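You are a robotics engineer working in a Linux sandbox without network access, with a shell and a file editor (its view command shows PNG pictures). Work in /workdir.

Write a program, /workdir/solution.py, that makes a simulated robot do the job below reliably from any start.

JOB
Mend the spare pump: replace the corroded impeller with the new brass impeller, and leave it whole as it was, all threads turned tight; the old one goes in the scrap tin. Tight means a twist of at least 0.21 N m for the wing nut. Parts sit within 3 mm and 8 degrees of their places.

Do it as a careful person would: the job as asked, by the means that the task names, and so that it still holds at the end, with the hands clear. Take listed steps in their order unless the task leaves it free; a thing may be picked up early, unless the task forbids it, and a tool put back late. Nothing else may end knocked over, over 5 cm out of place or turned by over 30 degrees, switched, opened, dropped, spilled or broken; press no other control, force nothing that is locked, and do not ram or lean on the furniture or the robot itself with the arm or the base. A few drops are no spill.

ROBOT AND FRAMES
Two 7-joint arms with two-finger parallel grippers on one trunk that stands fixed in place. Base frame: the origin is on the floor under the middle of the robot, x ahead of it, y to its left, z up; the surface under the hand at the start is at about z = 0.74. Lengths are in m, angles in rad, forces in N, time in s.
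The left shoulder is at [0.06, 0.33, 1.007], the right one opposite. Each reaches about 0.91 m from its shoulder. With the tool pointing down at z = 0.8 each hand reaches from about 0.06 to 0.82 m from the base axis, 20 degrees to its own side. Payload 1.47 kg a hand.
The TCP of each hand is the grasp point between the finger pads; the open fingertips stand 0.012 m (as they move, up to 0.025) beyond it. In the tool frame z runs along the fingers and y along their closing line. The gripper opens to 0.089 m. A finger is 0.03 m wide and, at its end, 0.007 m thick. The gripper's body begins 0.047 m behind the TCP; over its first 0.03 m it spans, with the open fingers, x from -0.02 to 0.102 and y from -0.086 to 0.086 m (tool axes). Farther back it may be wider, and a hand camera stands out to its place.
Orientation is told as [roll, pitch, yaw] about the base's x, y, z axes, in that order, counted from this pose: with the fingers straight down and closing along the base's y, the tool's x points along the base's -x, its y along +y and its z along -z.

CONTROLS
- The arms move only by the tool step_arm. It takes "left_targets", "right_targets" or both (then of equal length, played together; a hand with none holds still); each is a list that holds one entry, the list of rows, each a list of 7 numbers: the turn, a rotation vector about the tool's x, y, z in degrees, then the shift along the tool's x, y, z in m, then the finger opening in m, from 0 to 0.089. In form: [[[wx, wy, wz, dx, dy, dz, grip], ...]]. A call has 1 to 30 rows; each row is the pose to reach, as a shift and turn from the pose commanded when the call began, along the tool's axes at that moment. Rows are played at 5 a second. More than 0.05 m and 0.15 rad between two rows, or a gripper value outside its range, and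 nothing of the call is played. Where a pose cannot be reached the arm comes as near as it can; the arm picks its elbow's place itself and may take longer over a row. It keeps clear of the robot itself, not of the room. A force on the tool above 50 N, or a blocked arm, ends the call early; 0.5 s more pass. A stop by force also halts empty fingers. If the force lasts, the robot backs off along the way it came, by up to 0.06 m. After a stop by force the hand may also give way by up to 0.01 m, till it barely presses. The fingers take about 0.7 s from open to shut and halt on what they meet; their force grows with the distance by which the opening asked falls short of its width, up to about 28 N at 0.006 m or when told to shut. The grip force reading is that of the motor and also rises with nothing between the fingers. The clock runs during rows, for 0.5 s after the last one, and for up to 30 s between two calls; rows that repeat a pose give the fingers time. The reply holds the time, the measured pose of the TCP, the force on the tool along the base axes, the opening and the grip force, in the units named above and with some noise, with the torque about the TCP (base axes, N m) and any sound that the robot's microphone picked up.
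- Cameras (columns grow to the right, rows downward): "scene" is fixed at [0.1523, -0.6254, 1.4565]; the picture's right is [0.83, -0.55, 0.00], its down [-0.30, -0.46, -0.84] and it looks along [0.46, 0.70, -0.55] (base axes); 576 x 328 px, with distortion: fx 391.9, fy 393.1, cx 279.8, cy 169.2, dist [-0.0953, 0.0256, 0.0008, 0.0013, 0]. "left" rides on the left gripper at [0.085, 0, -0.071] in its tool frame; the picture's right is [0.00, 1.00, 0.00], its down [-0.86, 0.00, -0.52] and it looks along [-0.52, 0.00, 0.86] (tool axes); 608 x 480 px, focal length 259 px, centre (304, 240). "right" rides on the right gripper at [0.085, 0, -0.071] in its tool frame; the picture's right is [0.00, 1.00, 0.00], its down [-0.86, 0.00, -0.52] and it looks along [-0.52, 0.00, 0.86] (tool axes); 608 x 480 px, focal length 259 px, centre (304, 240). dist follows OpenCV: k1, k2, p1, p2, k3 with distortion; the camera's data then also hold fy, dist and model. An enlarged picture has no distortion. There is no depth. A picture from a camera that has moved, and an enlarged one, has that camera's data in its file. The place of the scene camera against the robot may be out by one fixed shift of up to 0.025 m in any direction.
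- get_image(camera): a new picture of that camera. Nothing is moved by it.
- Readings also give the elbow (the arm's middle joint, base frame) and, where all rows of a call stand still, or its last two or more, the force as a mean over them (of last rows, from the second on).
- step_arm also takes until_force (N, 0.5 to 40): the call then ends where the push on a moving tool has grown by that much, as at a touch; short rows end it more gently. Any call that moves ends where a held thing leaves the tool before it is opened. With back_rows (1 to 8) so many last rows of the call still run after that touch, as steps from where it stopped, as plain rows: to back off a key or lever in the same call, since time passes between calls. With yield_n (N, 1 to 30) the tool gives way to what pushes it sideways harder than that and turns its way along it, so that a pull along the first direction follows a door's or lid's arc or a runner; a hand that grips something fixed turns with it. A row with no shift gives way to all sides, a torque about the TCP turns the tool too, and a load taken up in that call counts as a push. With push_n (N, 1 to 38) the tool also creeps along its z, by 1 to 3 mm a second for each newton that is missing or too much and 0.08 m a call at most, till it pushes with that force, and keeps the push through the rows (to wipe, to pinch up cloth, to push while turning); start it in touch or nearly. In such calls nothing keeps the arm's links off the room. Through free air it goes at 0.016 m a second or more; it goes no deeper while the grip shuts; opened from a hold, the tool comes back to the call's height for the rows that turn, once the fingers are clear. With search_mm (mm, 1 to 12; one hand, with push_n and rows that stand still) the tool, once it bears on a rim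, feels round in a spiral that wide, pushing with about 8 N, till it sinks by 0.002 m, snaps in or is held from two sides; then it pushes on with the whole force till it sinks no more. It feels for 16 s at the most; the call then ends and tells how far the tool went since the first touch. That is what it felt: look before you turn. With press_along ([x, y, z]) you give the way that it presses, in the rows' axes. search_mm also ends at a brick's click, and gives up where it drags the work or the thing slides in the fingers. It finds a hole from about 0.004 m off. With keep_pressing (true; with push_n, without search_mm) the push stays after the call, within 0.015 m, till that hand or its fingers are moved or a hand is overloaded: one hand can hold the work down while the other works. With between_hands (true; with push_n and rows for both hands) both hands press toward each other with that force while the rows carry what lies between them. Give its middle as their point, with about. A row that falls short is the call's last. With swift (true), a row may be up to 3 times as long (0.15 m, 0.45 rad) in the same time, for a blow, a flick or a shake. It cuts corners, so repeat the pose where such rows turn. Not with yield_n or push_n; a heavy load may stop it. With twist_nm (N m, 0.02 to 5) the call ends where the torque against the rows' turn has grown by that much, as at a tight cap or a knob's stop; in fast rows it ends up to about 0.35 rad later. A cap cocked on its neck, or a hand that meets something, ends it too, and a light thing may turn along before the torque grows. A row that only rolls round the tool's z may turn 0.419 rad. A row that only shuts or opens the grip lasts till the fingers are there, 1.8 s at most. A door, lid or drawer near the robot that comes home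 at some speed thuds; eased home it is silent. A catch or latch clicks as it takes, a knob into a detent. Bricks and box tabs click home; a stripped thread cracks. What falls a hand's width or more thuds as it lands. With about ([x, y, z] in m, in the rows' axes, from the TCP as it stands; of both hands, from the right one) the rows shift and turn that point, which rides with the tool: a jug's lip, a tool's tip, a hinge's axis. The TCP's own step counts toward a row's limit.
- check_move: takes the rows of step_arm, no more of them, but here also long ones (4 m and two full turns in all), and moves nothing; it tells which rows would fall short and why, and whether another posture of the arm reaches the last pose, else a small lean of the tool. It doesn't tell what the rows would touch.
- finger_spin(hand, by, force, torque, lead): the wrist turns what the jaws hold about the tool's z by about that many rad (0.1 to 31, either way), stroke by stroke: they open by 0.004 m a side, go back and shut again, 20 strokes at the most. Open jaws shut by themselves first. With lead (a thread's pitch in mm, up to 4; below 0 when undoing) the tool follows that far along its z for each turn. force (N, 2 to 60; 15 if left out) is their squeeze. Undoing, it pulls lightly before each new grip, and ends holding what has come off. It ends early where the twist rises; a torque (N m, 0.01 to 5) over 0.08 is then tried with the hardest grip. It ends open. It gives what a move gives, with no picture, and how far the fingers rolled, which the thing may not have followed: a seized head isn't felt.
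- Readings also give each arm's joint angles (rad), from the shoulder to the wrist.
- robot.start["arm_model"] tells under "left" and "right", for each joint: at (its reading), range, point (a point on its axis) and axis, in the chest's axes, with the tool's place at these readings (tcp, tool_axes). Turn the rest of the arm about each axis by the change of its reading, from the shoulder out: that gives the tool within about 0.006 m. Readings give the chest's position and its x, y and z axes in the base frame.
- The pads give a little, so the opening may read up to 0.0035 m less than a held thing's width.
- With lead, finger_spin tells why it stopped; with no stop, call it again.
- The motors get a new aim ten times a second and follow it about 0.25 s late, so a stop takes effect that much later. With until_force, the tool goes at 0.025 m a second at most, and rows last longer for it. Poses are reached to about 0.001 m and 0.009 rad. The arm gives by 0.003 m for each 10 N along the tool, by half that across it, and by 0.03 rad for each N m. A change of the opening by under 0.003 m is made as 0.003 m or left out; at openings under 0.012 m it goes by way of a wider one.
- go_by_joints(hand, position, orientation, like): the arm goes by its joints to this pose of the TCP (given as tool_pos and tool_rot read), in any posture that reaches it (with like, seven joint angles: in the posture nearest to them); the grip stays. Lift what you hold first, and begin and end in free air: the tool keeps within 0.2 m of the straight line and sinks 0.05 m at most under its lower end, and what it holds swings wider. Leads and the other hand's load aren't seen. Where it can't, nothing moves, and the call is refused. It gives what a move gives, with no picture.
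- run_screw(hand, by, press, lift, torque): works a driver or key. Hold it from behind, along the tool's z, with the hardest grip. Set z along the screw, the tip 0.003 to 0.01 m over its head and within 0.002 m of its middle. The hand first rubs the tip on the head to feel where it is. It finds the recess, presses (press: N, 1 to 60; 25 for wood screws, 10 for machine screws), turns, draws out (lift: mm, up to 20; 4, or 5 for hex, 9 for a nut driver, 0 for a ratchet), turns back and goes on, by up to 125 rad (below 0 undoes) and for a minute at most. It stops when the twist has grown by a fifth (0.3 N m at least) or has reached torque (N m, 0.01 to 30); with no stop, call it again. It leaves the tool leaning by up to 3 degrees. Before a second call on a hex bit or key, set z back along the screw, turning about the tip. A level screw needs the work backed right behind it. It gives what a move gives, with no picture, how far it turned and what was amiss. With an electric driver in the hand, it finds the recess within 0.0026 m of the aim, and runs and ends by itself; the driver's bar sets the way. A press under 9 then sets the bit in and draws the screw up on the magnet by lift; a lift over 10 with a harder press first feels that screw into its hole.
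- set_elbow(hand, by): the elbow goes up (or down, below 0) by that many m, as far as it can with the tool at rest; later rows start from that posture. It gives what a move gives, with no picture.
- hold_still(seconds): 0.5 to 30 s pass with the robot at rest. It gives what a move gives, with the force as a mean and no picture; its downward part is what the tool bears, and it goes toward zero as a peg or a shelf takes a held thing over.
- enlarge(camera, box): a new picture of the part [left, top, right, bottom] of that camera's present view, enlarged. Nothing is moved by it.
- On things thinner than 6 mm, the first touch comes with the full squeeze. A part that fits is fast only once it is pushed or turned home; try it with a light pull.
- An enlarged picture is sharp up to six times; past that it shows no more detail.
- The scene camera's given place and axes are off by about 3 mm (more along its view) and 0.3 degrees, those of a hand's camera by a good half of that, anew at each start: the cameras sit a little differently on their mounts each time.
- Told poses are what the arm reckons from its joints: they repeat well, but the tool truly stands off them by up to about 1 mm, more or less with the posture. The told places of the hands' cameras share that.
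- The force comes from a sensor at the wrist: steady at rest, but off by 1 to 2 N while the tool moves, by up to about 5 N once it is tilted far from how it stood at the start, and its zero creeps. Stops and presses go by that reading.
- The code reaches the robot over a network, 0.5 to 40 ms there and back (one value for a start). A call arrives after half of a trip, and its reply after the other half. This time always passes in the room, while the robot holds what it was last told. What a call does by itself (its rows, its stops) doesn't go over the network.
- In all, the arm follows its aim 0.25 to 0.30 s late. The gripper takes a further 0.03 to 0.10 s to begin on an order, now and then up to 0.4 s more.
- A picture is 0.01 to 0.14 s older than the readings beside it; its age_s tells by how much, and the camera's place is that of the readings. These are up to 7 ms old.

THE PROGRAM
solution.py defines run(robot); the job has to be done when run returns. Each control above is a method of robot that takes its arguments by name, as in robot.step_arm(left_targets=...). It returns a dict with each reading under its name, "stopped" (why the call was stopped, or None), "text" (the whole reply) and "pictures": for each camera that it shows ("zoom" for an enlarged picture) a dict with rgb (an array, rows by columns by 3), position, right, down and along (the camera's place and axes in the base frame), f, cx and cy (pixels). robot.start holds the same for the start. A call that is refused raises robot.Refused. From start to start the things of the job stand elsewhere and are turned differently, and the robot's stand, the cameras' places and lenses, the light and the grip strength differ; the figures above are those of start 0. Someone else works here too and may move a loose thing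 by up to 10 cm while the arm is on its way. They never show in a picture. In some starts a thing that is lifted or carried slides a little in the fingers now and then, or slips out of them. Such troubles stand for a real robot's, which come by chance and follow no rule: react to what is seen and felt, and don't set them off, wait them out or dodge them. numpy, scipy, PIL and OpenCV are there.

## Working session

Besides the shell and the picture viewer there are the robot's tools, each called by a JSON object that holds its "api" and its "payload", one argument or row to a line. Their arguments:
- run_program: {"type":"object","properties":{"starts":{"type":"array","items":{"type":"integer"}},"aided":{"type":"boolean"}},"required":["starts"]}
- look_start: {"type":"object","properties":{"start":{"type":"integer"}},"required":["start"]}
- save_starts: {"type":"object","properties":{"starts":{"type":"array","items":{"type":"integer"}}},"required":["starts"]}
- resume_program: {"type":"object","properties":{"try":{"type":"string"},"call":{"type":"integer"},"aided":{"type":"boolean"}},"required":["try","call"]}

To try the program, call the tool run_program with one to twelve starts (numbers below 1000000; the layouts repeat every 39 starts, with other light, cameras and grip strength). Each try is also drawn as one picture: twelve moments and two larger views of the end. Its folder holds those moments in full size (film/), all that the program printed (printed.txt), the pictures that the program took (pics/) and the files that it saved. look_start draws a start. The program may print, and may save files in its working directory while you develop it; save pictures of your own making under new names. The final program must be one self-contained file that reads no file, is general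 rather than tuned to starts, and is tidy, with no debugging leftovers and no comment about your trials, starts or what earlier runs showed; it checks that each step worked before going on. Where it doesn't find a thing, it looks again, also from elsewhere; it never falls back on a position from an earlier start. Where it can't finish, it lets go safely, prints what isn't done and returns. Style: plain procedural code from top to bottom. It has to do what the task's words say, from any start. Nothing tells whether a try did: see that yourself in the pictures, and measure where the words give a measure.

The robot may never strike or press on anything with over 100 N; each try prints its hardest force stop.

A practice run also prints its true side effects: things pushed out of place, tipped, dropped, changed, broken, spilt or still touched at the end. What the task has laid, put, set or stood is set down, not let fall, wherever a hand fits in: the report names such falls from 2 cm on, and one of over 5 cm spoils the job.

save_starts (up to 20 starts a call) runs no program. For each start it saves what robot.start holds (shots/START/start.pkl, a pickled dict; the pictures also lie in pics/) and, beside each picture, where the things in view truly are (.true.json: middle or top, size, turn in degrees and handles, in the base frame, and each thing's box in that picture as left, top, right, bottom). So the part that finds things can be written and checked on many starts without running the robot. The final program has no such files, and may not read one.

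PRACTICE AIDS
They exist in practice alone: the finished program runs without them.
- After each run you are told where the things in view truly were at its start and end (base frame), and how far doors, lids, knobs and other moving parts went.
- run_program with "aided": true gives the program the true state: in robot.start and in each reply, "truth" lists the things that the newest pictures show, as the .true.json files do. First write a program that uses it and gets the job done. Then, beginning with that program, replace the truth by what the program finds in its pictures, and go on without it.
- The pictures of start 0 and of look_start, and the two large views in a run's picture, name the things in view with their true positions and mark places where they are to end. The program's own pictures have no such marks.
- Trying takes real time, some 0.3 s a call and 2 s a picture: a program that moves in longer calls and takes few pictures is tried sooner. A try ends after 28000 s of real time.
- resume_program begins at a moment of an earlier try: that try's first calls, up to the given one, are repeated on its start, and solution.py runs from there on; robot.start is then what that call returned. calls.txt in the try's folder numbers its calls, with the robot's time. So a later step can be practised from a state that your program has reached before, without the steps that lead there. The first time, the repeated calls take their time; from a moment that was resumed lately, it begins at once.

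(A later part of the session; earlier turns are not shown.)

View /tmp/m.png

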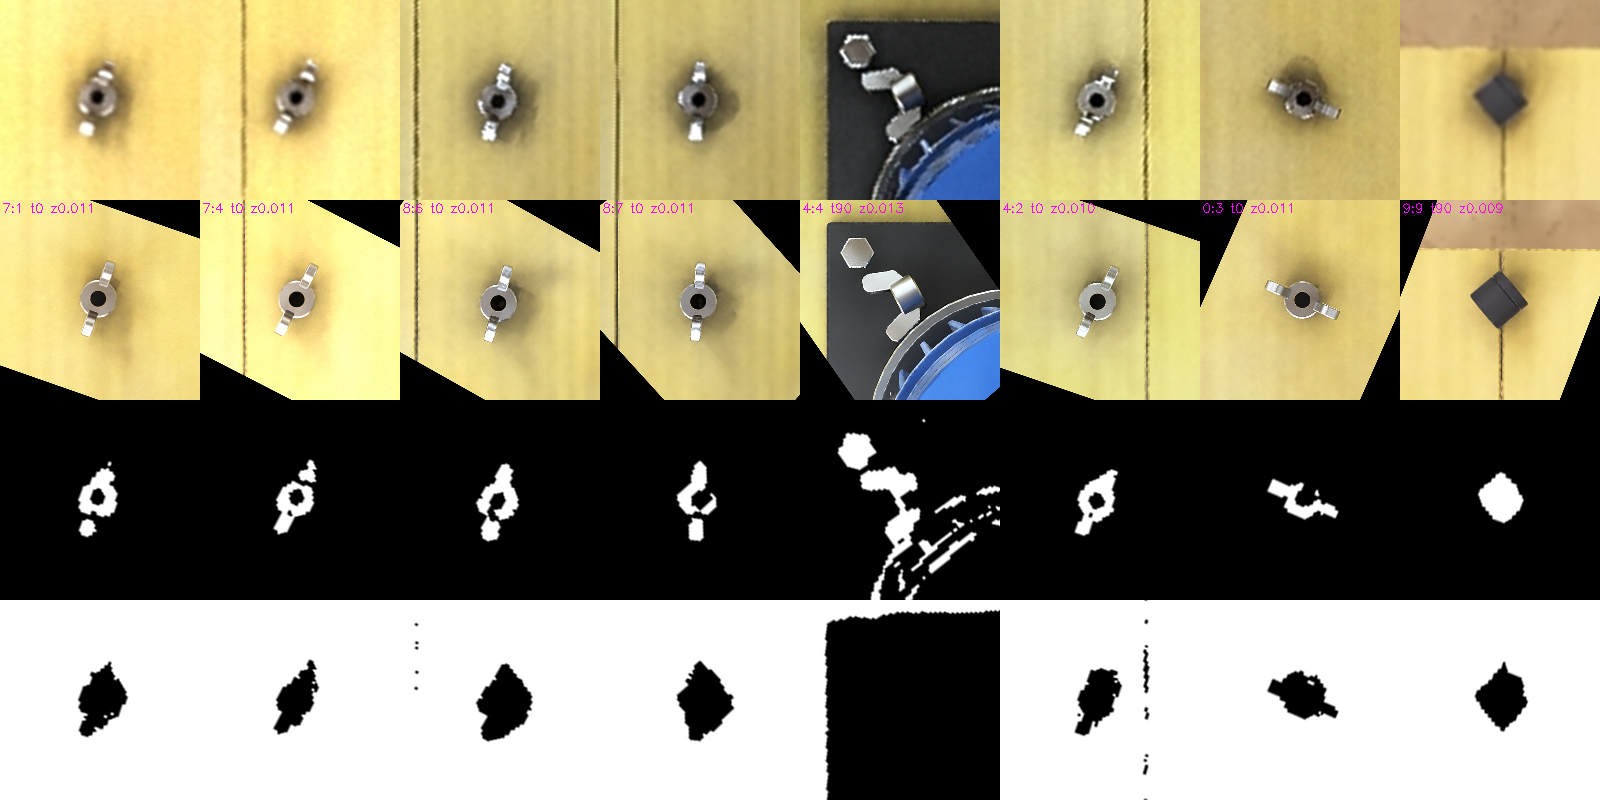

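```bash
cd /workdir; ls; ls dev; wc -l dev/p*.py; cat dev/build.sh; cat dev/p1.py
```

```text
__pycache__
dev
pics
runs
shots
solution.py
start0
a.png
build.sh
c1.py
c2.py
dl.py
e1.py
e2.py
e3.py
e4.py
e5.py
e6.py
e7.py
e8.py
held.py
heldfit.py
lib.py
lies.py
mk.sh
mont.py
ortho.py
p1.py
p2.py
p2a.py
p3.py
p4.py
plan.py
ranks.py
scene0.png
scene1.png
scene2.png
shim.py
show.sh
solution_021.py
tab.py
trace.py
vt.py
x.py
x1.py
x2.py
  284 dev/p1.py
  232 dev/p2.py
   91 dev/p2a.py
  248 dev/p3.py
  327 dev/p4.py
   26 dev/plan.py
 1208 total
#!/bin/sh
# build.sh [extra files] -> solution.py
cd /workdir; cat dev/p1.py dev/p2.py dev/p3.py dev/p4.py "$@" > solution.py; python3 -m py_compile solution.py && wc -l solution.py
"""Mend the spare pump: swap the corroded impeller for the brass one and close the pump again.

A hand's pose is written as six numbers: the point between the shut fingertips (x, y, z), the
lean of the tool away from the vertical (a rotation vector's x and y) and its unwrapped yaw.
"""
from types import SimpleNamespace

import cv2
import numpy as np
from scipy.spatial.transform import Rotation

# The robot.
HANDS = ("left", "right")
OTHER = {"left": "right", "right": "left"}
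UP = np.array([0.0, 0.0, 1.0])
TOOL_DOWN = np.diag([-1.0, 1.0, -1.0])
TIP = 0.025                              # shut fingertips beyond the TCP
CAMERA = np.array([0.085, 0.0, -0.096])  # a hand's camera from its fingertips, tool axes
WRIST_BACK, WRIST_SIDE = 0.272, 0.076    # the wrist's centre from the fingertips
STRETCH = 0.643                          # longest usable span from shoulder to wrist
ROLL = 2.7                               # usable turn of the wrist either side of its middle
SWING = 2.4                              # usable turn of the shoulder's first joint
ROUND = np.radians(np.arange(0, 360, 15))
CRUISE = 0.21                            # fingertips' height over the table when travelling
ALOFT = 0.36                             # and when the arm changes its posture

W = SimpleNamespace()                    # all that the robot knows about itself and the room


class Trouble(Exception):
    """A step did not work."""


class Dropped(Trouble):
    """The held part has left the fingers."""


# ---------------------------------------------------------------- geometry

def heading(angle):
    return np.array([np.cos(angle), np.sin(angle), 0.0])


def bearing(vector):
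    return np.arctan2(vector[1], vector[0])


def wrap(angle, period=2 * np.pi):
    return (angle + period / 2) % period - period / 2


def apart(a, b):
    return float(np.hypot(a[0] - b[0], a[1] - b[1]))


def about_z(angle):
    return Rotation.from_rotvec(angle * UP).as_matrix()


def axes(pose):
    return Rotation.from_rotvec([pose[3], pose[4], 0.0]).as_matrix() @ about_z(pose[5]) @ TOOL_DOWN


def pose_at(point, height, yaw, pitch=0.0):
    """A pose at a height over the table; pitch turns the fingers toward the camera's side."""
    return np.array([point[0], point[1], W.table + height,
                     -pitch * np.sin(yaw), pitch * np.cos(yaw), yaw])


def raised(pose, by):
    return pose + [0.0, 0.0, by, 0.0, 0.0, 0.0]


def turned(pose, by):
    return pose + [0.0, 0.0, 0.0, 0.0, 0.0, by]


def stretch(hand, pose):
    along = axes(pose)[:, 2]
    span = pose[:3] - WRIST_BACK * along - W.shoulder[hand]
    return np.hypot(span @ along, np.linalg.norm(np.cross(span, along)) - WRIST_SIDE)


def within_reach(hand, pose, limit=STRETCH):
    """The pose, leaned outward by as little as the arm needs to get there."""
    pose = np.array(pose)
    outward = heading(bearing(pose[:3] - W.shoulder[hand]) - np.pi / 2)[:2]
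    for _ in range(250):
        if stretch(hand, pose) <= limit:
            break
        pose[3:5] += 0.004 * outward
    return pose


def easy_yaw(hand, point):
    """The yaw at which the wrist, over this point, is in the middle of its range."""
    now = measured(hand)
    roll = W.reply[hand + "_joint angles"][6] * W.roll_sense[hand]
    swing = bearing(point[:2] - W.shoulder[hand][:2]) - bearing(now[:3] - W.shoulder[hand])
    return now[5] - roll + swing


# ---------------------------------------------------------------- readings and moves

def measured(hand):
    tool = Rotation.from_euler("xyz", W.reply[hand + "_tool_rot"]).as_matrix() @ TOOL_DOWN
    axis = np.cross(-UP, tool[:, 2])
    lean = axis / np.sinc(np.arctan2(np.linalg.norm(axis), -tool[2, 2]) / np.pi)
    yaw = bearing((Rotation.from_rotvec(-lean).as_matrix() @ tool @ TOOL_DOWN)[:, 0])
    near = W.aim[hand][5]
    return np.r_[W.reply[hand + "_tool_pos"] + TIP * tool[:, 2], lean[:2], near + wrap(yaw - near)]


def height(hand):
    return measured(hand)[2] - W.table


def width(hand):
    return W.reply[hand + "_grip_width"]


def push(hand):
    return W.reply[hand + "_force"][2]


def twist(hand):
    return W.reply[hand + "_moment"][2]


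def play(hand, poses, grips=None, **options):
    """One step_arm call through these poses. Returns why it stopped early, or None."""
    grips = grips or [W.grip[hand]] * len(poses)
    start = W.aim[hand]
    tool = axes(start)
    rows = []
    for pose, grip in zip(poses, grips):
        goal = axes(pose)
        turn = Rotation.from_matrix(tool.T @ goal).as_rotvec()
        if turn[2] * (pose[5] - start[5]) > np.pi:
            turn *= 1 - 2 * np.pi / np.linalg.norm(turn)
        shift = tool.T @ (pose[:3] - TIP * goal[:, 2] - start[:3] + TIP * tool[:, 2])
        rows.append([float(v) for v in (*np.degrees(turn), *shift, grip)])
    W.reply = W.robot.step_arm(**{hand + "_targets": [rows]}, **options)
    W.grip[hand] = grips[-1]
    stopped = W.reply["stopped"]
    W.aim[hand] = (start + poses[-1]) / 2 if stopped else np.array(poses[-1])
    if stopped and "on the row's line" in stopped:
        way = poses[-1] - start
        W.aim[hand] = start + way * ((measured(hand) - start)[:3] @ way[:3]) / (way[:3] @ way[:3] + 1e-12)
    elif stopped or "push_n" in options:
        W.aim[hand] = measured(hand)
    if W.held[hand] and (width(hand) < 0.002 or "left the tool" in (stopped or "")):
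        lost, W.held[hand] = W.held[hand].name, None
        W.place[lost] = np.r_[measured(hand)[:2], W.table, W.place[lost][3]]
        W.astray.add(lost)
        raise Dropped(f"the {lost} slipped out of the fingers")
    return stopped


def between(a, b, step):
    """Evenly spaced poses from a (left out) to b."""
    angle = np.linalg.norm(b[3:5] - a[3:5]) + abs(b[5] - a[5])
    length = np.linalg.norm(b[:3] - a[:3]) + TIP * np.linalg.norm(b[3:5] - a[3:5])
    count = int(max(1, np.ceil(length / step), np.ceil(angle / 0.14)))
    return [a + (b - a) * k / count for k in range(1, count + 1)]


def move(hand, pose, grip=None, rest=0):
    """Go through free air along a straight line; rest is a number of rows to stand still for."""
    poses = between(W.aim[hand], pose, 0.035 if W.held[hand] else 0.048) + [pose] * rest
    if grip is not None:
        W.grip[hand] = grip
    while poses:
        count = min(len(poses), 30)
        while abs(poses[count - 1][5] - W.aim[hand][5]) > 3.0:
            count -= 1
        stopped = play(hand, poses[:count])
        if stopped:
            raise Trouble(f"the {hand} arm was stopped on its way: {stopped}")
        poses = poses[count:]


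def settle(hand, pose, tolerance):
    """Correct the last millimetres in free air, by the arm's own reading."""
    for _ in range(3):
        error = measured(hand) - pose
        if np.linalg.norm(error[:3]) < tolerance and np.linalg.norm(error[3:]) < 4 * tolerance + 0.009:
            return
        W.aim[hand] = W.aim[hand] + error * (1.0 if np.linalg.norm(error[:3]) > 0.0015 else 0.5)
        move(hand, pose, rest=2)
    if np.linalg.norm(measured(hand)[:3] - pose[:3]) > 0.005:
        raise Trouble(f"the {hand} arm did not get to its pose")


def at_least(hand, pose, level):
    """The pose, raised if need be to this height over the table."""
    return within_reach(hand, raised(pose, max(0.0, W.table + level - pose[2])))


def unwind(hand):
    """Bring the arm back into its plain posture, aloft and in easy reach."""
    outward = bearing(W.aim[hand][:3] - W.shoulder[hand])
    for span in (0.5, 0.45, 0.4):
        pose = pose_at(W.shoulder[hand] + span * heading(outward), ALOFT, W.aim[hand][5])
        move(hand, pose)
        try:
            return unfold(hand, pose, [0.0, 0.3, 0.0, 1.4, 0.0, 1.7, float(W.reply[hand + "_joint angles"][6])])
        except W.robot.Refused:
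            continue


def travel(hand, pose, grip=None, exact=False):
    """Up to the cruising height, across, and down to the pose."""
    start = W.aim[hand]
    if apart(start, pose) > 0.015 or np.linalg.norm(pose[3:] - start[3:]) > 0.1:
        if start[2] < W.table + CRUISE - 0.001:
            move(hand, at_least(hand, start, CRUISE))
        above = at_least(hand, pose, CRUISE)
        move(hand, above, grip=grip)
        if abs(W.reply[hand + "_joint angles"][0]) > SWING:
            unwind(hand)
            move(hand, above)
        settle(hand, above, 0.004)
    if exact or grip not in (None, W.grip[hand]) or not np.allclose(pose, W.aim[hand], atol=0.0005):
        move(hand, pose, grip=grip, rest=2 if exact else 1)
        settle(hand, pose, 0.001 if exact else 0.004)


def set_grip(hand, opening):
    play(hand, [W.aim[hand]], [opening])


def feel(hand, goal, force=4.0, step=0.002):
    """Go slowly to a pose. True if something resisted with that force on the way."""
    step = max(step, np.linalg.norm(goal[:3] - W.aim[hand][:3]) / 25)
    return bool(play(hand, between(W.aim[hand], goal, step), until_force=force))


def over(hand, rise):
    """The pose that lies this much over the present one."""
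    return within_reach(hand, raised(W.aim[hand], rise))


def unfold(hand, pose, like):
    """Go to a pose by the joints, into a posture that leaves them room all over the table."""
    tool = axes(pose)
    W.reply = W.robot.go_by_joints(hand=hand, position=(pose[:3] - TIP * tool[:, 2]).tolist(), like=like,
                                   orientation=Rotation.from_matrix(tool @ TOOL_DOWN).as_euler("xyz").tolist())
    W.aim[hand] = pose


def rest_pose(hand):
    point = W.shoulder[hand] + [0.30, 0.05 * np.sign(W.shoulder[hand][1]), 0.0]
    return pose_at(point, 0.32, np.pi)


def retire(hand):
    """Take a hand up and to its own side, out of the other's way."""
    pose = rest_pose(hand)
    if apart(W.aim[hand], pose) > 0.02:
        easy = easy_yaw(hand, pose)
        travel(hand, np.r_[pose[:5], easy + wrap(pose[5] - easy)])


def wake(robot):
    W.robot, W.reply = robot, robot.start
    W.table = 0.74
    W.aim = {hand: np.zeros(6) for hand in HANDS}
    W.aim = {hand: measured(hand) for hand in HANDS}
    W.grip = {hand: 0.089 for hand in HANDS}
    W.held = {hand: None for hand in HANDS}
    W.camera_shift = {hand: np.zeros(3) for hand in HANDS}
    W.place, W.berth, W.seat, W.clutter = {}, {}, {}, np.zeros((0, 3))
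    W.free_push = W.free_twist = 0.0
    W.astray, W.blocked = set(), []
    W.shoulder, W.roll_sense, W.view = {}, {}, {}
    for hand in HANDS:
        picture = robot.start["pictures"][hand]
        W.view[hand] = SimpleNamespace(f=picture["f"], centre=np.array([picture["cx"], picture["cy"]]),
                                       size=np.array(picture["rgb"].shape[1::-1]))
        model = robot.start["arm_model"][hand]
        W.shoulder[hand] = robot.start["chest position"] + np.array(model["point"][0])
        W.roll_sense[hand] = -np.sign(np.dot(model["axis"][6], np.array(model["tool_axes"])[:, 2]))
```

```bash
cd /workdir; cat dev/p2.py
```

```text
# ---------------------------------------------------------------- the parts

def arc(radius, z, count, centre=0.0, half=np.pi):
    """Edge points of a level arc about (centre, 0), each as x, y, z and its outward normal."""
    angle = half * (2 * np.arange(count) + 1 - count) / count
    cos, sin = np.cos(angle), np.sin(angle)
    return np.c_[centre + radius * cos, radius * sin, np.full(count, z), cos, sin]


def line(a, b, z, count):
    a, b = np.array(a), np.array(b)
    points = a + (b - a) * (np.arange(count)[:, None] + 0.5) / count
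    normal = np.array([b[1] - a[1], a[0] - b[0]]) / np.linalg.norm(b - a)
    return np.c_[points, np.full(count, z), np.tile(normal, (count, 1))]


def outline(z, *corners):
    """Edge points along a line through these corners, and along its mirror image."""
    sides = [line(a, b, z, int(np.ceil(apart(a, b) / 0.0013))) for a, b in zip(corners, corners[1:])]
    return np.vstack([*sides, *[side * [1, -1, 1, 1, -1] for side in sides]])


def spun(copies, *edges, first=0.0):
    """The edges repeated evenly round the middle."""
    edges = np.vstack(edges)
    turns = [about_z(first + 2 * np.pi * k / copies) for k in range(copies)]
    return np.vstack([np.c_[edges[:, :3] @ turn.T, edges[:, 3:] @ turn[:2, :2].T] for turn in turns])


NUT_EDGES = np.vstack([
    arc(0.0033, 0.010, 12), spun(2, arc(0.0074, 0.009, 12, half=1.1), first=np.pi / 2),
    spun(2, line((0.0085, 0.002), (0.0155, 0.002), 0.016, 6), line((0.0085, -0.002), (0.0155, -0.002), 0.016, 6),
         line((0.0155, -0.0015), (0.0155, 0.0015), 0.016, 3))])
CAP_EDGES = arc(0.009, 0.0155, 40)
IMPELLER_EDGES = np.vstack([
    arc(0.034, 0.003, 48), arc(0.011, 0.028, 24), spun(6, line((0.006, 0.0), (0.003, 0.0052), 0.028, 5))])
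COVER_EDGES = np.vstack([
    arc(0.021, 0.040, 24), arc(0.0145, 0.040, 18), spun(3, arc(0.050, 0.008, 12, half=0.7), first=np.pi / 3),
    spun(3, arc(0.012, 0.008, 12, 0.062, 1.6), line((0.052, 0.012), (0.062, 0.012), 0.008, 4),
         line((0.052, -0.012), (0.062, -0.012), 0.008, 4))])
TIN_EDGES = spun(4, line((0.065, -0.05), (0.065, 0.05), 0.035, 20))
PUMP_EDGES = np.vstack([
    arc(0.056, 0.134, 48), arc(0.060, 0.090, 48), spun(3, arc(0.012, 0.146, 16, 0.062)),
    outline(0.119, (-0.056, 0.011), (-0.092, 0.011)), line((-0.092, 0.0), (-0.056, 0.0), 0.128, 12),
    outline(0.085, (-0.05, 0.024), (-0.075, 0.024), (-0.075, 0.0)),
    outline(0.008, (0.08, 0.0), (0.08, 0.085), (-0.08, 0.085), (-0.08, 0.0)),
    spun(4, arc(0.007, 0.013, 12, 0.096), first=np.pi / 4)])

# The ways in which a fallen part can lie. Its x points to its foot; it is gripped along its y.
NUT_ON_SIDE = SimpleNamespace(period=2 * np.pi, radius=0.016, tall=0.015, edges=outline(
    0.0075, (0.0095, 0.0), (0.0095, 0.0072), (0.0065, 0.0072), (0.0047, 0.0112), (-0.006, 0.0147),
    (-0.0085, 0.0137), (-0.0095, 0.011), (-0.0083, 0.0084), (-0.0007, 0.006), (-0.0007, 0.0)))
NUT_ON_WINGS = SimpleNamespace(period=2 * np.pi, radius=0.016, tall=0.015, edges=outline(
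    0.007, (0.012, 0.0), (0.0113, 0.004), (0.0085, 0.0072), (0.0035, 0.0073), (0.002, 0.0115), (-0.0063, 0.0152),
    (-0.0086, 0.0137), (-0.009, 0.011), (-0.0075, 0.0084), (-0.0015, 0.006), (-0.003, 0.0)))
CAP_ON_SIDE = SimpleNamespace(period=2 * np.pi, radius=0.012, tall=0.018, edges=np.vstack([
    outline(0.009, (0.008, 0.0), (0.008, 0.009), (-0.008, 0.009), (-0.008, 0.0)),
    outline(0.016, (-0.0036, 0.0), (-0.0036, 0.007)), outline(0.016, (-0.0048, 0.0), (-0.0048, 0.007))]))
CAP_ASLANT = SimpleNamespace(period=2 * np.pi, radius=0.012, tall=0.02, edges=outline(
    0.009, (0.0114, 0.0), (0.0108, 0.0045), (0.0092, 0.0078), (0.0069, 0.009), (-0.0069, 0.009),
    (-0.0092, 0.0078), (-0.0108, 0.0045), (-0.0114, 0.0)))
CAP_ON_HEAD = SimpleNamespace(period=0.0, radius=0.009, tall=0.016,
                              edges=np.vstack([CAP_EDGES, arc(0.0033, 0.016, 16)]))

# For each part: its edges, the turn after which it looks the same, its colour, its radius and
# height, how high over its foot the fingertips take it, how wide it is there and how it may fall.
NUT = SimpleNamespace(edges=NUT_EDGES, period=np.pi, colour="steel", radius=0.016, tall=0.019,
                      grip=0.013, width=0.004, lies=(NUT_ON_SIDE, NUT_ON_WINGS))
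CAP = SimpleNamespace(edges=CAP_EDGES, period=0.0, colour="dark", radius=0.009, tall=0.016,
                      grip=0.003, width=0.018, lies=(CAP_ON_SIDE, CAP_ASLANT, CAP_ON_HEAD))
BRASS = SimpleNamespace(edges=IMPELLER_EDGES, period=np.pi / 3, colour="brass", radius=0.034, tall=0.028,
                        grip=0.012, width=0.022, lies=())
CORRODED = SimpleNamespace(**{**vars(BRASS), "colour": "green"})
COVER = SimpleNamespace(edges=COVER_EDGES, period=2 * np.pi / 3, colour="blue", radius=0.074, tall=0.040,
                        grip=0.019, width=0.042, lies=())
TIN = SimpleNamespace(edges=TIN_EDGES, period=np.pi / 2, colour="red", radius=0.085, tall=0.035, lies=())
NUTS = ("first wing nut", "second wing nut", "third wing nut")
PARTS = {**dict.fromkeys(NUTS, NUT), "shaft cap": CAP, "brass impeller": BRASS, "corroded impeller": CORRODED,
         "cover": COVER, "scrap tin": TIN, "pump": SimpleNamespace(edges=PUMP_EDGES)}

# Heights of the parts' feet over the table when they are in place, and of the studs' tips.
IMPELLER_SEAT, COVER_SEAT, NUT_SEAT, CAP_SEAT, TIN_FLOOR = 0.112, 0.126, 0.134, 0.140, 0.004
STUD_TIP, STUD_CIRCLE, PITCH = 0.146, 0.062, 0.001
TIGHT = 0.21                             # N m
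SLACK = 0.014                            # how much wider than a part the fingers open
WING_ROOM = 0.04                         # the opening that clears a wing nut's wings

# Ways to hold a part: the hand's pitch, and how far the part is from the middle of the pads.
# Only the first is fit for putting a part in; the others serve to get it out of a tight spot.
HOLDS = [(pitch, offset) for pitch in (0.0, 0.12, -0.12, 0.24, -0.24, 0.36, -0.36, 0.48, 0.6)
         for offset in (0.0, -0.008, 0.008)]
SQUARE = HOLDS[0]

# The part of the table that the arms can work on, as a grid.
CELL = 0.002
GRID = np.dstack(np.meshgrid(np.arange(0.22, 0.96, CELL), np.arange(-0.5, 0.7, CELL), [0.0]))
MIDDLE = np.array([0.45, 0.0])           # where both hands reach with ease
BESIDE = np.array([-0.17, 0.14])         # from the pump to where its parts wait
VIEWS = ((0.5, 0.25), (0.74, 0.25), (0.72, 0.0), (0.45, 0.0), (0.45, 0.45), (0.62, -0.2))


# ---------------------------------------------------------------- seeing

def project(picture, points):
    """The column and the row at which points show."""
    offset = points - picture["position"]
    depth = np.maximum(offset @ picture["along"], 0.01)
    return (picture["cx"] + picture["f"] * (offset @ picture["right"]) / depth,
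            picture["cy"] + picture["f"] * (offset @ picture["down"]) / depth)


def sample(picture, image, points):
    """The image's values at a grid of points; not a number outside the picture."""
    columns, rows = project(picture, points)
    return cv2.remap(image, np.float32(columns - 0.5), np.float32(rows - 0.5), cv2.INTER_LINEAR,
                     borderMode=cv2.BORDER_CONSTANT, borderValue=(np.nan,) * 3)


def edge_scores(picture, image, edges, places, gap):
    """For each place (x, y, z, yaw), how well the picture has edges where the shape has them."""
    cos, sin = np.cos(places[:, 3:]), np.sin(places[:, 3:])
    x, y, z, nx, ny = edges.T
    points = places[:, None, :3] + np.dstack([cos * x - sin * y, sin * x + cos * y, 0 * cos + z])
    across = gap * np.dstack([cos * nx - sin * ny, sin * nx + cos * ny, 0 * cos * z])
    steps = []
    for way in (across, across[..., [1, 0, 2]] * [1, -1, 0]):
        step = sample(picture, image, points + way) - sample(picture, image, points - way)
        step = np.sqrt(np.sum(step * step, axis=-1))
        steps.append(step / (step + 0.25))
    seen = np.maximum(np.isfinite(steps[0] - steps[1]).sum(axis=1), 0.7 * len(edges))
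    return np.nansum(steps[0] - steps[1], axis=1) / seen


def fit(picture, part, guess, spread, rise=0.0):
    """The place near the guess at which a part best fits the picture, and how well it does."""
    image = np.log(np.float32(picture["rgb"]) + 20)
    scale = picture["f"] / ((guess[:3] - picture["position"]) @ picture["along"])
    best, step = np.array(guess, float), min(0.003, part.radius / 8)
    ranges = np.array([spread, spread, rise, part.period / 2])
    while step > 0.0001:
        gap = max(step, 0.0005, 1.2 / scale)
        blurred = cv2.GaussianBlur(image, (0, 0), 0.55 * gap * scale)
        steps = np.array([step, step, 1.5 * step, step / part.radius])
        for reach in (ranges, [0.0, 0.0, 0.0, part.period / 2]):
            offsets = np.meshgrid(*[s * np.arange(-n, n + 1) for s, n in zip(steps, np.ceil(reach / steps))])
            places = best + np.stack(offsets, axis=-1).reshape(-1, 4)
            scores = np.concatenate([edge_scores(picture, blurred, part.edges, chunk, gap)
                                     for chunk in np.array_split(places, len(places) // 2000 + 1)])
            best = places[np.argmax(scores)]
        ranges = np.where(ranges > 0, 1.49 * steps, 0.0)
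        step /= 2
    best[3] = guess[3] + wrap(best[3] - guess[3], part.period or 1.0)
    return best, scores.max()


def look(hand, point=None, radius=0.0):
    """A picture from a hand's camera; with a point, enlarged round it (None if it is out of view)."""
    if point is None:
        picture = W.robot.get_image(camera=hand)["pictures"][hand]
    else:
        view = W.view[hand]
        pose = measured(hand)
        offset = axes(pose).T @ (point[:3] - pose[:3]) - CAMERA
        depth = offset @ [-0.52, 0.0, 0.854]
        centre = view.centre + view.f * np.array([offset[1], offset @ [-0.854, 0.0, -0.52]]) / max(depth, 0.01)
        if np.any(centre < 10) or np.any(centre > view.size - 10):
            return None
        half = view.size * np.clip(1.2 * radius * view.f / depth / view.size[1], 1 / 12, 1 / 2)
        centre = np.clip(centre, half, view.size - half)
        box = [int(v) for v in (*(centre - half), *(centre + half))]
        picture = W.robot.enlarge(camera=hand, box=box)["pictures"]["zoom"]
    return {**picture, "position": picture["position"] + axes(measured(hand)) @ W.camera_shift[hand]}


def colour_mask(picture, colour):
    """Where the picture has a colour, judged against the table's wood."""
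    red, green, blue = np.log(np.float32(cv2.GaussianBlur(picture["rgb"], (0, 0), 0.7)) + 10).transpose(2, 0, 1)
    tones = np.dstack([red - green, green - blue, green])
    wood = (tones[..., 1] > 0.15) & (np.abs(tones[..., 0]) < 0.3) & (green > 4.2)
    warm, yellow, light = (tones - np.median(tones[wood], axis=0)).transpose(2, 0, 1)
    grey = (np.abs(warm + 0.07) < 0.2) & (yellow < -0.22) & (yellow > -0.75)
    return np.float32({
        "wood": (np.abs(warm - 0.02) < 0.14) & (np.abs(yellow) < 0.22) & (light > -0.65),
        "brass": (warm + yellow > 0.27) & (yellow > 0.08),
        "red": (warm > 0.33) & (yellow < -0.15),
        "blue": (warm < -0.3) & (yellow < -0.7),
        "green": (warm < -0.22) & (yellow > -0.6),
        "dark": grey & (light < -0.7),
        "steel": grey & (light > -0.9),
        "white": grey & (light > -0.45),
    }[colour])


def table_map(picture, colour, height):
    """A colour's mask as it lies on a level plane over the table; 0 where it isn't in view."""
    mask = colour_mask(picture, colour)
    return np.nan_to_num(sample(picture, mask, GRID + (W.table + height) * UP))


def disc_mean(image, radius):
    size = 2 * int(radius / CELL) + 1
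    disc = np.float32(cv2.getStructuringElement(cv2.MORPH_ELLIPSE, (size, size)))
    return cv2.filter2D(image, -1, disc / disc.sum())


def patches(picture, part, foot):
    """Places where a patch of the part's colour and size shows, the clearest first."""
    mask = table_map(picture, part.colour, foot + part.tall / 3)
    clearness = 1.3 * disc_mean(mask, 0.8 * part.radius) - 1.8 * disc_mean(mask, 1.7 * part.radius)
    places = []
    while len(places) < 12 and clearness.max() > 0.08:
        peak = point = GRID[np.unravel_index(np.argmax(clearness), clearness.shape)]
        for _ in range(2):
            near = np.linalg.norm(GRID - point, axis=-1) < 1.1 * part.radius
            point = np.average(GRID[near], axis=0, weights=mask[near] + 1e-6)
        places.append(np.array([point[0], point[1], W.table + foot, 0.0]))
        clearness[np.linalg.norm(GRID - peak, axis=-1) < 0.01 + part.radius] = 0
    return places


def note_clutter(picture):
    """Take large pale things, such as the leaflet, for obstacles that rise steeply from their edges."""
    pale = np.uint8(disc_mean(table_map(picture, "white", 0.0), 0.002) > 0.7)
    filled = np.zeros_like(pale)
    for outline in cv2.findContours(pale, cv2.RETR_EXTERNAL, cv2.CHAIN_APPROX_SIMPLE)[0]:
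        if cv2.contourArea(outline) * CELL ** 2 > 0.002:
            cv2.fillConvexPoly(filled, cv2.convexHull(outline), 1)
    depth = CELL * cv2.distanceTransform(filled, cv2.DIST_L2, 3)[::7, ::7]
    tops = GRID[::7, ::7] + (W.table + np.minimum(3.5 * depth, 0.28))[..., None] * UP
    W.clutter = tops[(depth > 0) & (depth < 0.12)]
```

```bash
cd /workdir; cat dev/p3.py
```

```text
# ---------------------------------------------------------------- keeping clear

def on_pump(place):
    return place[2] > W.table + 0.09


def obstacles(name=None, at=None):
    """The top points of all known things, but for a named part and what is under it at this place."""
    tops = [W.clutter, [[9.0, 9.0, 0.0]]]
    for other, place in W.place.items():
        beneath = name and on_pump(at) and apart(place, at) < 0.13
        if other != name and not beneath and not holder(other):
            tops.append(place[:3] + PARTS[other].edges[::2, :3] @ about_z(place[3]).T)
    return np.vstack(tops)


def clearance(pose, opening, tops):
    """The gap between the hand, taken as a few boxes, and the nearest of these points."""
    jaw = opening / 2
    middle, half_x, half_y, back = np.array([
        [0.0, 0.016, jaw + 0.008, 0.0], [0.0, 0.016, jaw + 0.015, 0.007], [0.0, 0.015, jaw + 0.035, 0.042],
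        [0.0, 0.015, jaw + 0.052, 0.056], [0.0, 0.027, 0.055, 0.068], [0.0, 0.038, 0.055, 0.125],
        [0.055, 0.057, 0.018, 0.087], [-0.03, 0.033, 0.015, 0.107]]).T
    x, y, z = ((tops - pose[:3]) @ axes(pose)).T[..., None]
    gaps = np.array([abs(x - middle) - half_x, abs(y) - half_y, z + back])
    return np.min(np.linalg.norm(np.maximum(gaps, 0), axis=0) + np.minimum(gaps.max(axis=0), 0))


def best_pose(hand, poses, opening, tops):
    """The clearest and easiest of these poses, and by how much even that one falls short."""
    easy = easy_yaw(hand, poses[0])
    rated = []
    for pose in poses:
        pose[5] = easy + wrap(pose[5] - easy)
        room = clearance(pose, opening, tops)
        fault = (max(0, 0.002 - room) + max(0, stretch(hand, pose) - STRETCH)
                 + 0.1 * max(0, abs(pose[5] - easy) - ROLL)
                 + 0.01 * any(apart(pose, other) < 0.005 and np.allclose(axes(pose), axes(other), atol=0.2)
                              for other in W.blocked))
        effort = 0.05 * np.linalg.norm(pose[3:5]) + 0.002 * abs(pose[5] - W.aim[hand][5]) + 0.001 * abs(pose[5] - easy)
        rated.append((100 * fault + effort - min(room, 0.025), fault, pose))
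    _, fault, pose = min(rated, key=lambda entry: entry[0])
    return pose, fault


def grip_pose(hand, name, place, hold):
    """The best pose in which to hold a part that stands at this place, and its fault."""
    part, (pitch, offset) = PARTS[name], hold
    yaws = W.aim[hand][5] + ROUND
    if part is NUT or (part.edges is IMPELLER_EDGES and hold == SQUARE):
        yaws = place[3] + np.arange(0.0, 6.0, part.period)
    level = place[2] - W.table + part.grip + 0.015 * abs(np.sin(pitch))
    poses = [pose_at(place[:3] + offset * heading(yaw), level, yaw, pitch) for yaw in yaws]
    return best_pose(hand, poses, part.width + SLACK, obstacles(name, place))


# ---------------------------------------------------------------- finding things

def hover(hand, point, level=CRUISE, yaws=None, back=0.0):
    """Bring a hand's camera straight over a point, or back from there by a little."""
    retire(OTHER[hand])
    poses = []
    for yaw in W.aim[hand][5] + ROUND if yaws is None else yaws:
        for pitch in (0.0, 0.1, 0.2, 0.35):
            pose = pose_at(point, level, yaw, pitch)
            pose[:2] -= (axes(pose) @ (CAMERA - [back, 0.0, 0.0]))[:2]
            poses.append(pose)
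    pose, _ = best_pose(hand, poses, 0.04, obstacles())
    travel(hand, within_reach(hand, pose), grip=0.0)


def sight(hand, name, guess, spread=0.012, rise=0.0, least=0.27):
    """The part's place as an enlarged picture shows it near the guess, or None."""
    part = PARTS[name]
    picture = look(hand, guess[:3] + part.tall / 2 * UP, part.radius + spread)
    if picture is None:
        return None
    place, score = fit(picture, part, guess, spread, rise)
    return place if score > least else None


def spot(hand, name, picture, foot=0.0, rise=0.0):
    """The part's place if it shows in this picture at about this height, or None."""
    part, last = PARTS[name], W.place.get(name)
    guesses = [guess for guess in patches(picture, part, foot)
               if not any(apart(guess, place) < 0.01 for other, place in W.place.items()
                          if other != name and not holder(other) and not on_pump(place) and other != "pump")]
    if last is not None:
        guesses = sorted((guess + [0, 0, 0, last[3]] for guess in guesses), key=lambda guess: apart(guess, last))
    for guess in guesses[:4]:
        if rise and apart(guess, W.place["pump"]) > 0.09:
            break
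        place = sight(hand, name, guess, 0.008 + 0.3 * part.radius, rise)
        if place is not None:
            return place
    return None


def search(hand, name, foot=0.0):
    """Look for a part from here, on the pump too, and then from all over the table."""
    if name in W.seat and apart(W.place[name], W.place["pump"]) < 0.13:
        place = spot(hand, name, look(hand), W.seat[name][2] - W.table + 0.01, 0.012)
        if place is not None:
            return place
    for view in (None, *VIEWS):
        if view is not None:
            hand = "left" if view[1] > -0.1 else "right"
            hover(hand, view, 0.3, back=0.04)
        place = spot(hand, name, look(hand), foot)
        if place is not None:
            return place
    raise Trouble(f"the {name} is nowhere to be seen")


def find(hand, name):
    """Measure a part's place from straight above; look round for it if it has gone."""
    for _ in range(3):
        hover(hand, W.place[name], back=0.35 * PARTS[name].radius)
        place = sight(hand, name, W.place[name])
        if place is not None:
            W.place[name] = place
            return place
        W.place[name] = search(hand, name)
    raise Trouble(f"the {name} can't be made out")


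def choose_berth(name, wish):
    """Keep a bare piece of table near the wish, with room for the fingers, to stand a part on."""
    radius, pump = PARTS[name].radius, W.place["pump"]
    for view in (wish, *VIEWS[::2]):
        hover("left", view, 0.3, back=0.09)
        bare = np.uint8(disc_mean(table_map(look("left"), "wood", 0.0), 0.004) > 0.55)
        good = CELL * cv2.distanceTransform(bare, cv2.DIST_L2, 5) > radius + 0.03
        good &= (np.linalg.norm(GRID[..., :2] - pump[:2], axis=-1) > 0.2) & (GRID[..., 0] < pump[0] - 0.05)
        for other, place in [*W.place.items(), *W.berth.items()]:
            if other not in (name, "pump") and not on_pump(place):
                good &= np.linalg.norm(GRID[..., :2] - place[:2], axis=-1) > radius + PARTS[other].radius + 0.035
        points = GRID[good & (GRID[..., 0] > 0.33)]
        if len(points):
            W.berth[name] = points[np.argmin(np.linalg.norm(points[:, :2] - wish[:2], axis=1))] + W.table * UP
            return
    raise Trouble(f"there is no room for the {name}")


def probe(hand, point, expected, yaw=None):
    """The height over the table at which the shut fingertips meet something at this point."""
    pose = pose_at(point, expected + 0.025, W.aim[hand][5] if yaw is None else yaw)
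    travel(hand, within_reach(hand, pose), grip=0.0)
    touched = feel(hand, raised(W.aim[hand], -0.04), 3.5)
    found = height(hand) if touched else -1.0
    move(hand, over(hand, 0.02))
    return found


# ---------------------------------------------------------------- handling

def holder(name):
    return next((hand for hand in HANDS if W.held[hand] and W.held[hand].name == name), None)


def grasp(hand, name, pose):
    """Go down round a part and shut the fingers on it."""
    part, place = PARTS[name], W.place[name]
    above = within_reach(hand, raised(pose, part.tall - part.grip + 0.01))
    travel(hand, above, grip=part.width + SLACK, exact=True)
    seen = sight(hand, name, place, 0.008, least=0.18)
    if seen is None or apart(seen, place) > 0.006:
        raise Trouble(f"the {name} is no longer where it was seen")
    if feel(hand, pose, step=0.003):
        W.blocked.append(pose)
    else:
        set_grip(hand, 0.0)
        if -0.004 < width(hand) - part.width < 0.003:
            W.blocked.clear()
            return
        set_grip(hand, part.width + SLACK)
    move(hand, above)
    raise Trouble(f"the fingers missed the {name}")


def lift(hand, name, hold, force):
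    """Take the gripped part up. False if it is held fast."""
    place, pose = W.place[name], W.aim[hand]
    W.held[hand] = SimpleNamespace(name=name, hold=hold, turn=place[3] - pose[5], rise=PARTS[name].grip)
    if feel(hand, over(hand, 0.045 if on_pump(place) else 0.015), force, 0.003):
        W.held[hand] = None
        return False
    return True


def take(hand, name, hold):
    """Grip a part where it was just seen and lift it."""
    pose, fault = grip_pose(hand, name, W.place[name], hold)
    if fault > 0:
        raise Trouble(f"the {hand} hand can't get at the {name}")
    grasp(hand, name, pose)
    if not lift(hand, name, hold, 25.0):
        raise Trouble(f"the {name} is stuck")


def release(hand, name):
    """Open the fingers and take them up clear of the part."""
    part = PARTS[name]
    W.held[hand] = None
    set_grip(hand, part.width + SLACK)
    move(hand, over(hand, part.tall - part.grip + 0.015))


def set_down(hand, place):
    """Stand the held part at this place."""
    held = W.held[hand]
    pose, fault = grip_pose(hand, held.name, np.r_[place[:3], W.aim[hand][5]], held.hold)
    if fault > 0:
        raise Trouble(f"the {hand} hand can't get the {held.name} to its place")
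    travel(hand, raised(pose, 0.03))
    if not feel(hand, raised(pose, -0.012)) or measured(hand)[2] > pose[2] + 0.018:
        raise Trouble(f"the {held.name} found no footing")
    W.place[held.name] = np.r_[place[:3], pose[5] + held.turn]
    release(hand, held.name)


def park(hand):
    set_down(hand, W.berth[W.held[hand].name])


def carrier(name, *places):
    """The hand, and its way of holding a part, that serves best at all of these places."""
    for hold in HOLDS:
        for hand in HANDS:
            if all(grip_pose(hand, name, place, hold)[1] == 0 for place in places):
                return hand, hold
    W.blocked.clear()
    raise Trouble(f"no hand can get at the {name}")


def fetch(name):
    """Have a part in the left hand, upright; where that can't be done at once, by way of its berth."""
    hand = holder(name)
    if hand and (hand == "right" or W.held[hand].hold != SQUARE):
        park(hand)
    if not holder(name):
        hand, hold = carrier(name, find("left", name))
        if hand == "right":
            find(hand, name)
        take(hand, name, hold)
        fetch(name)
```

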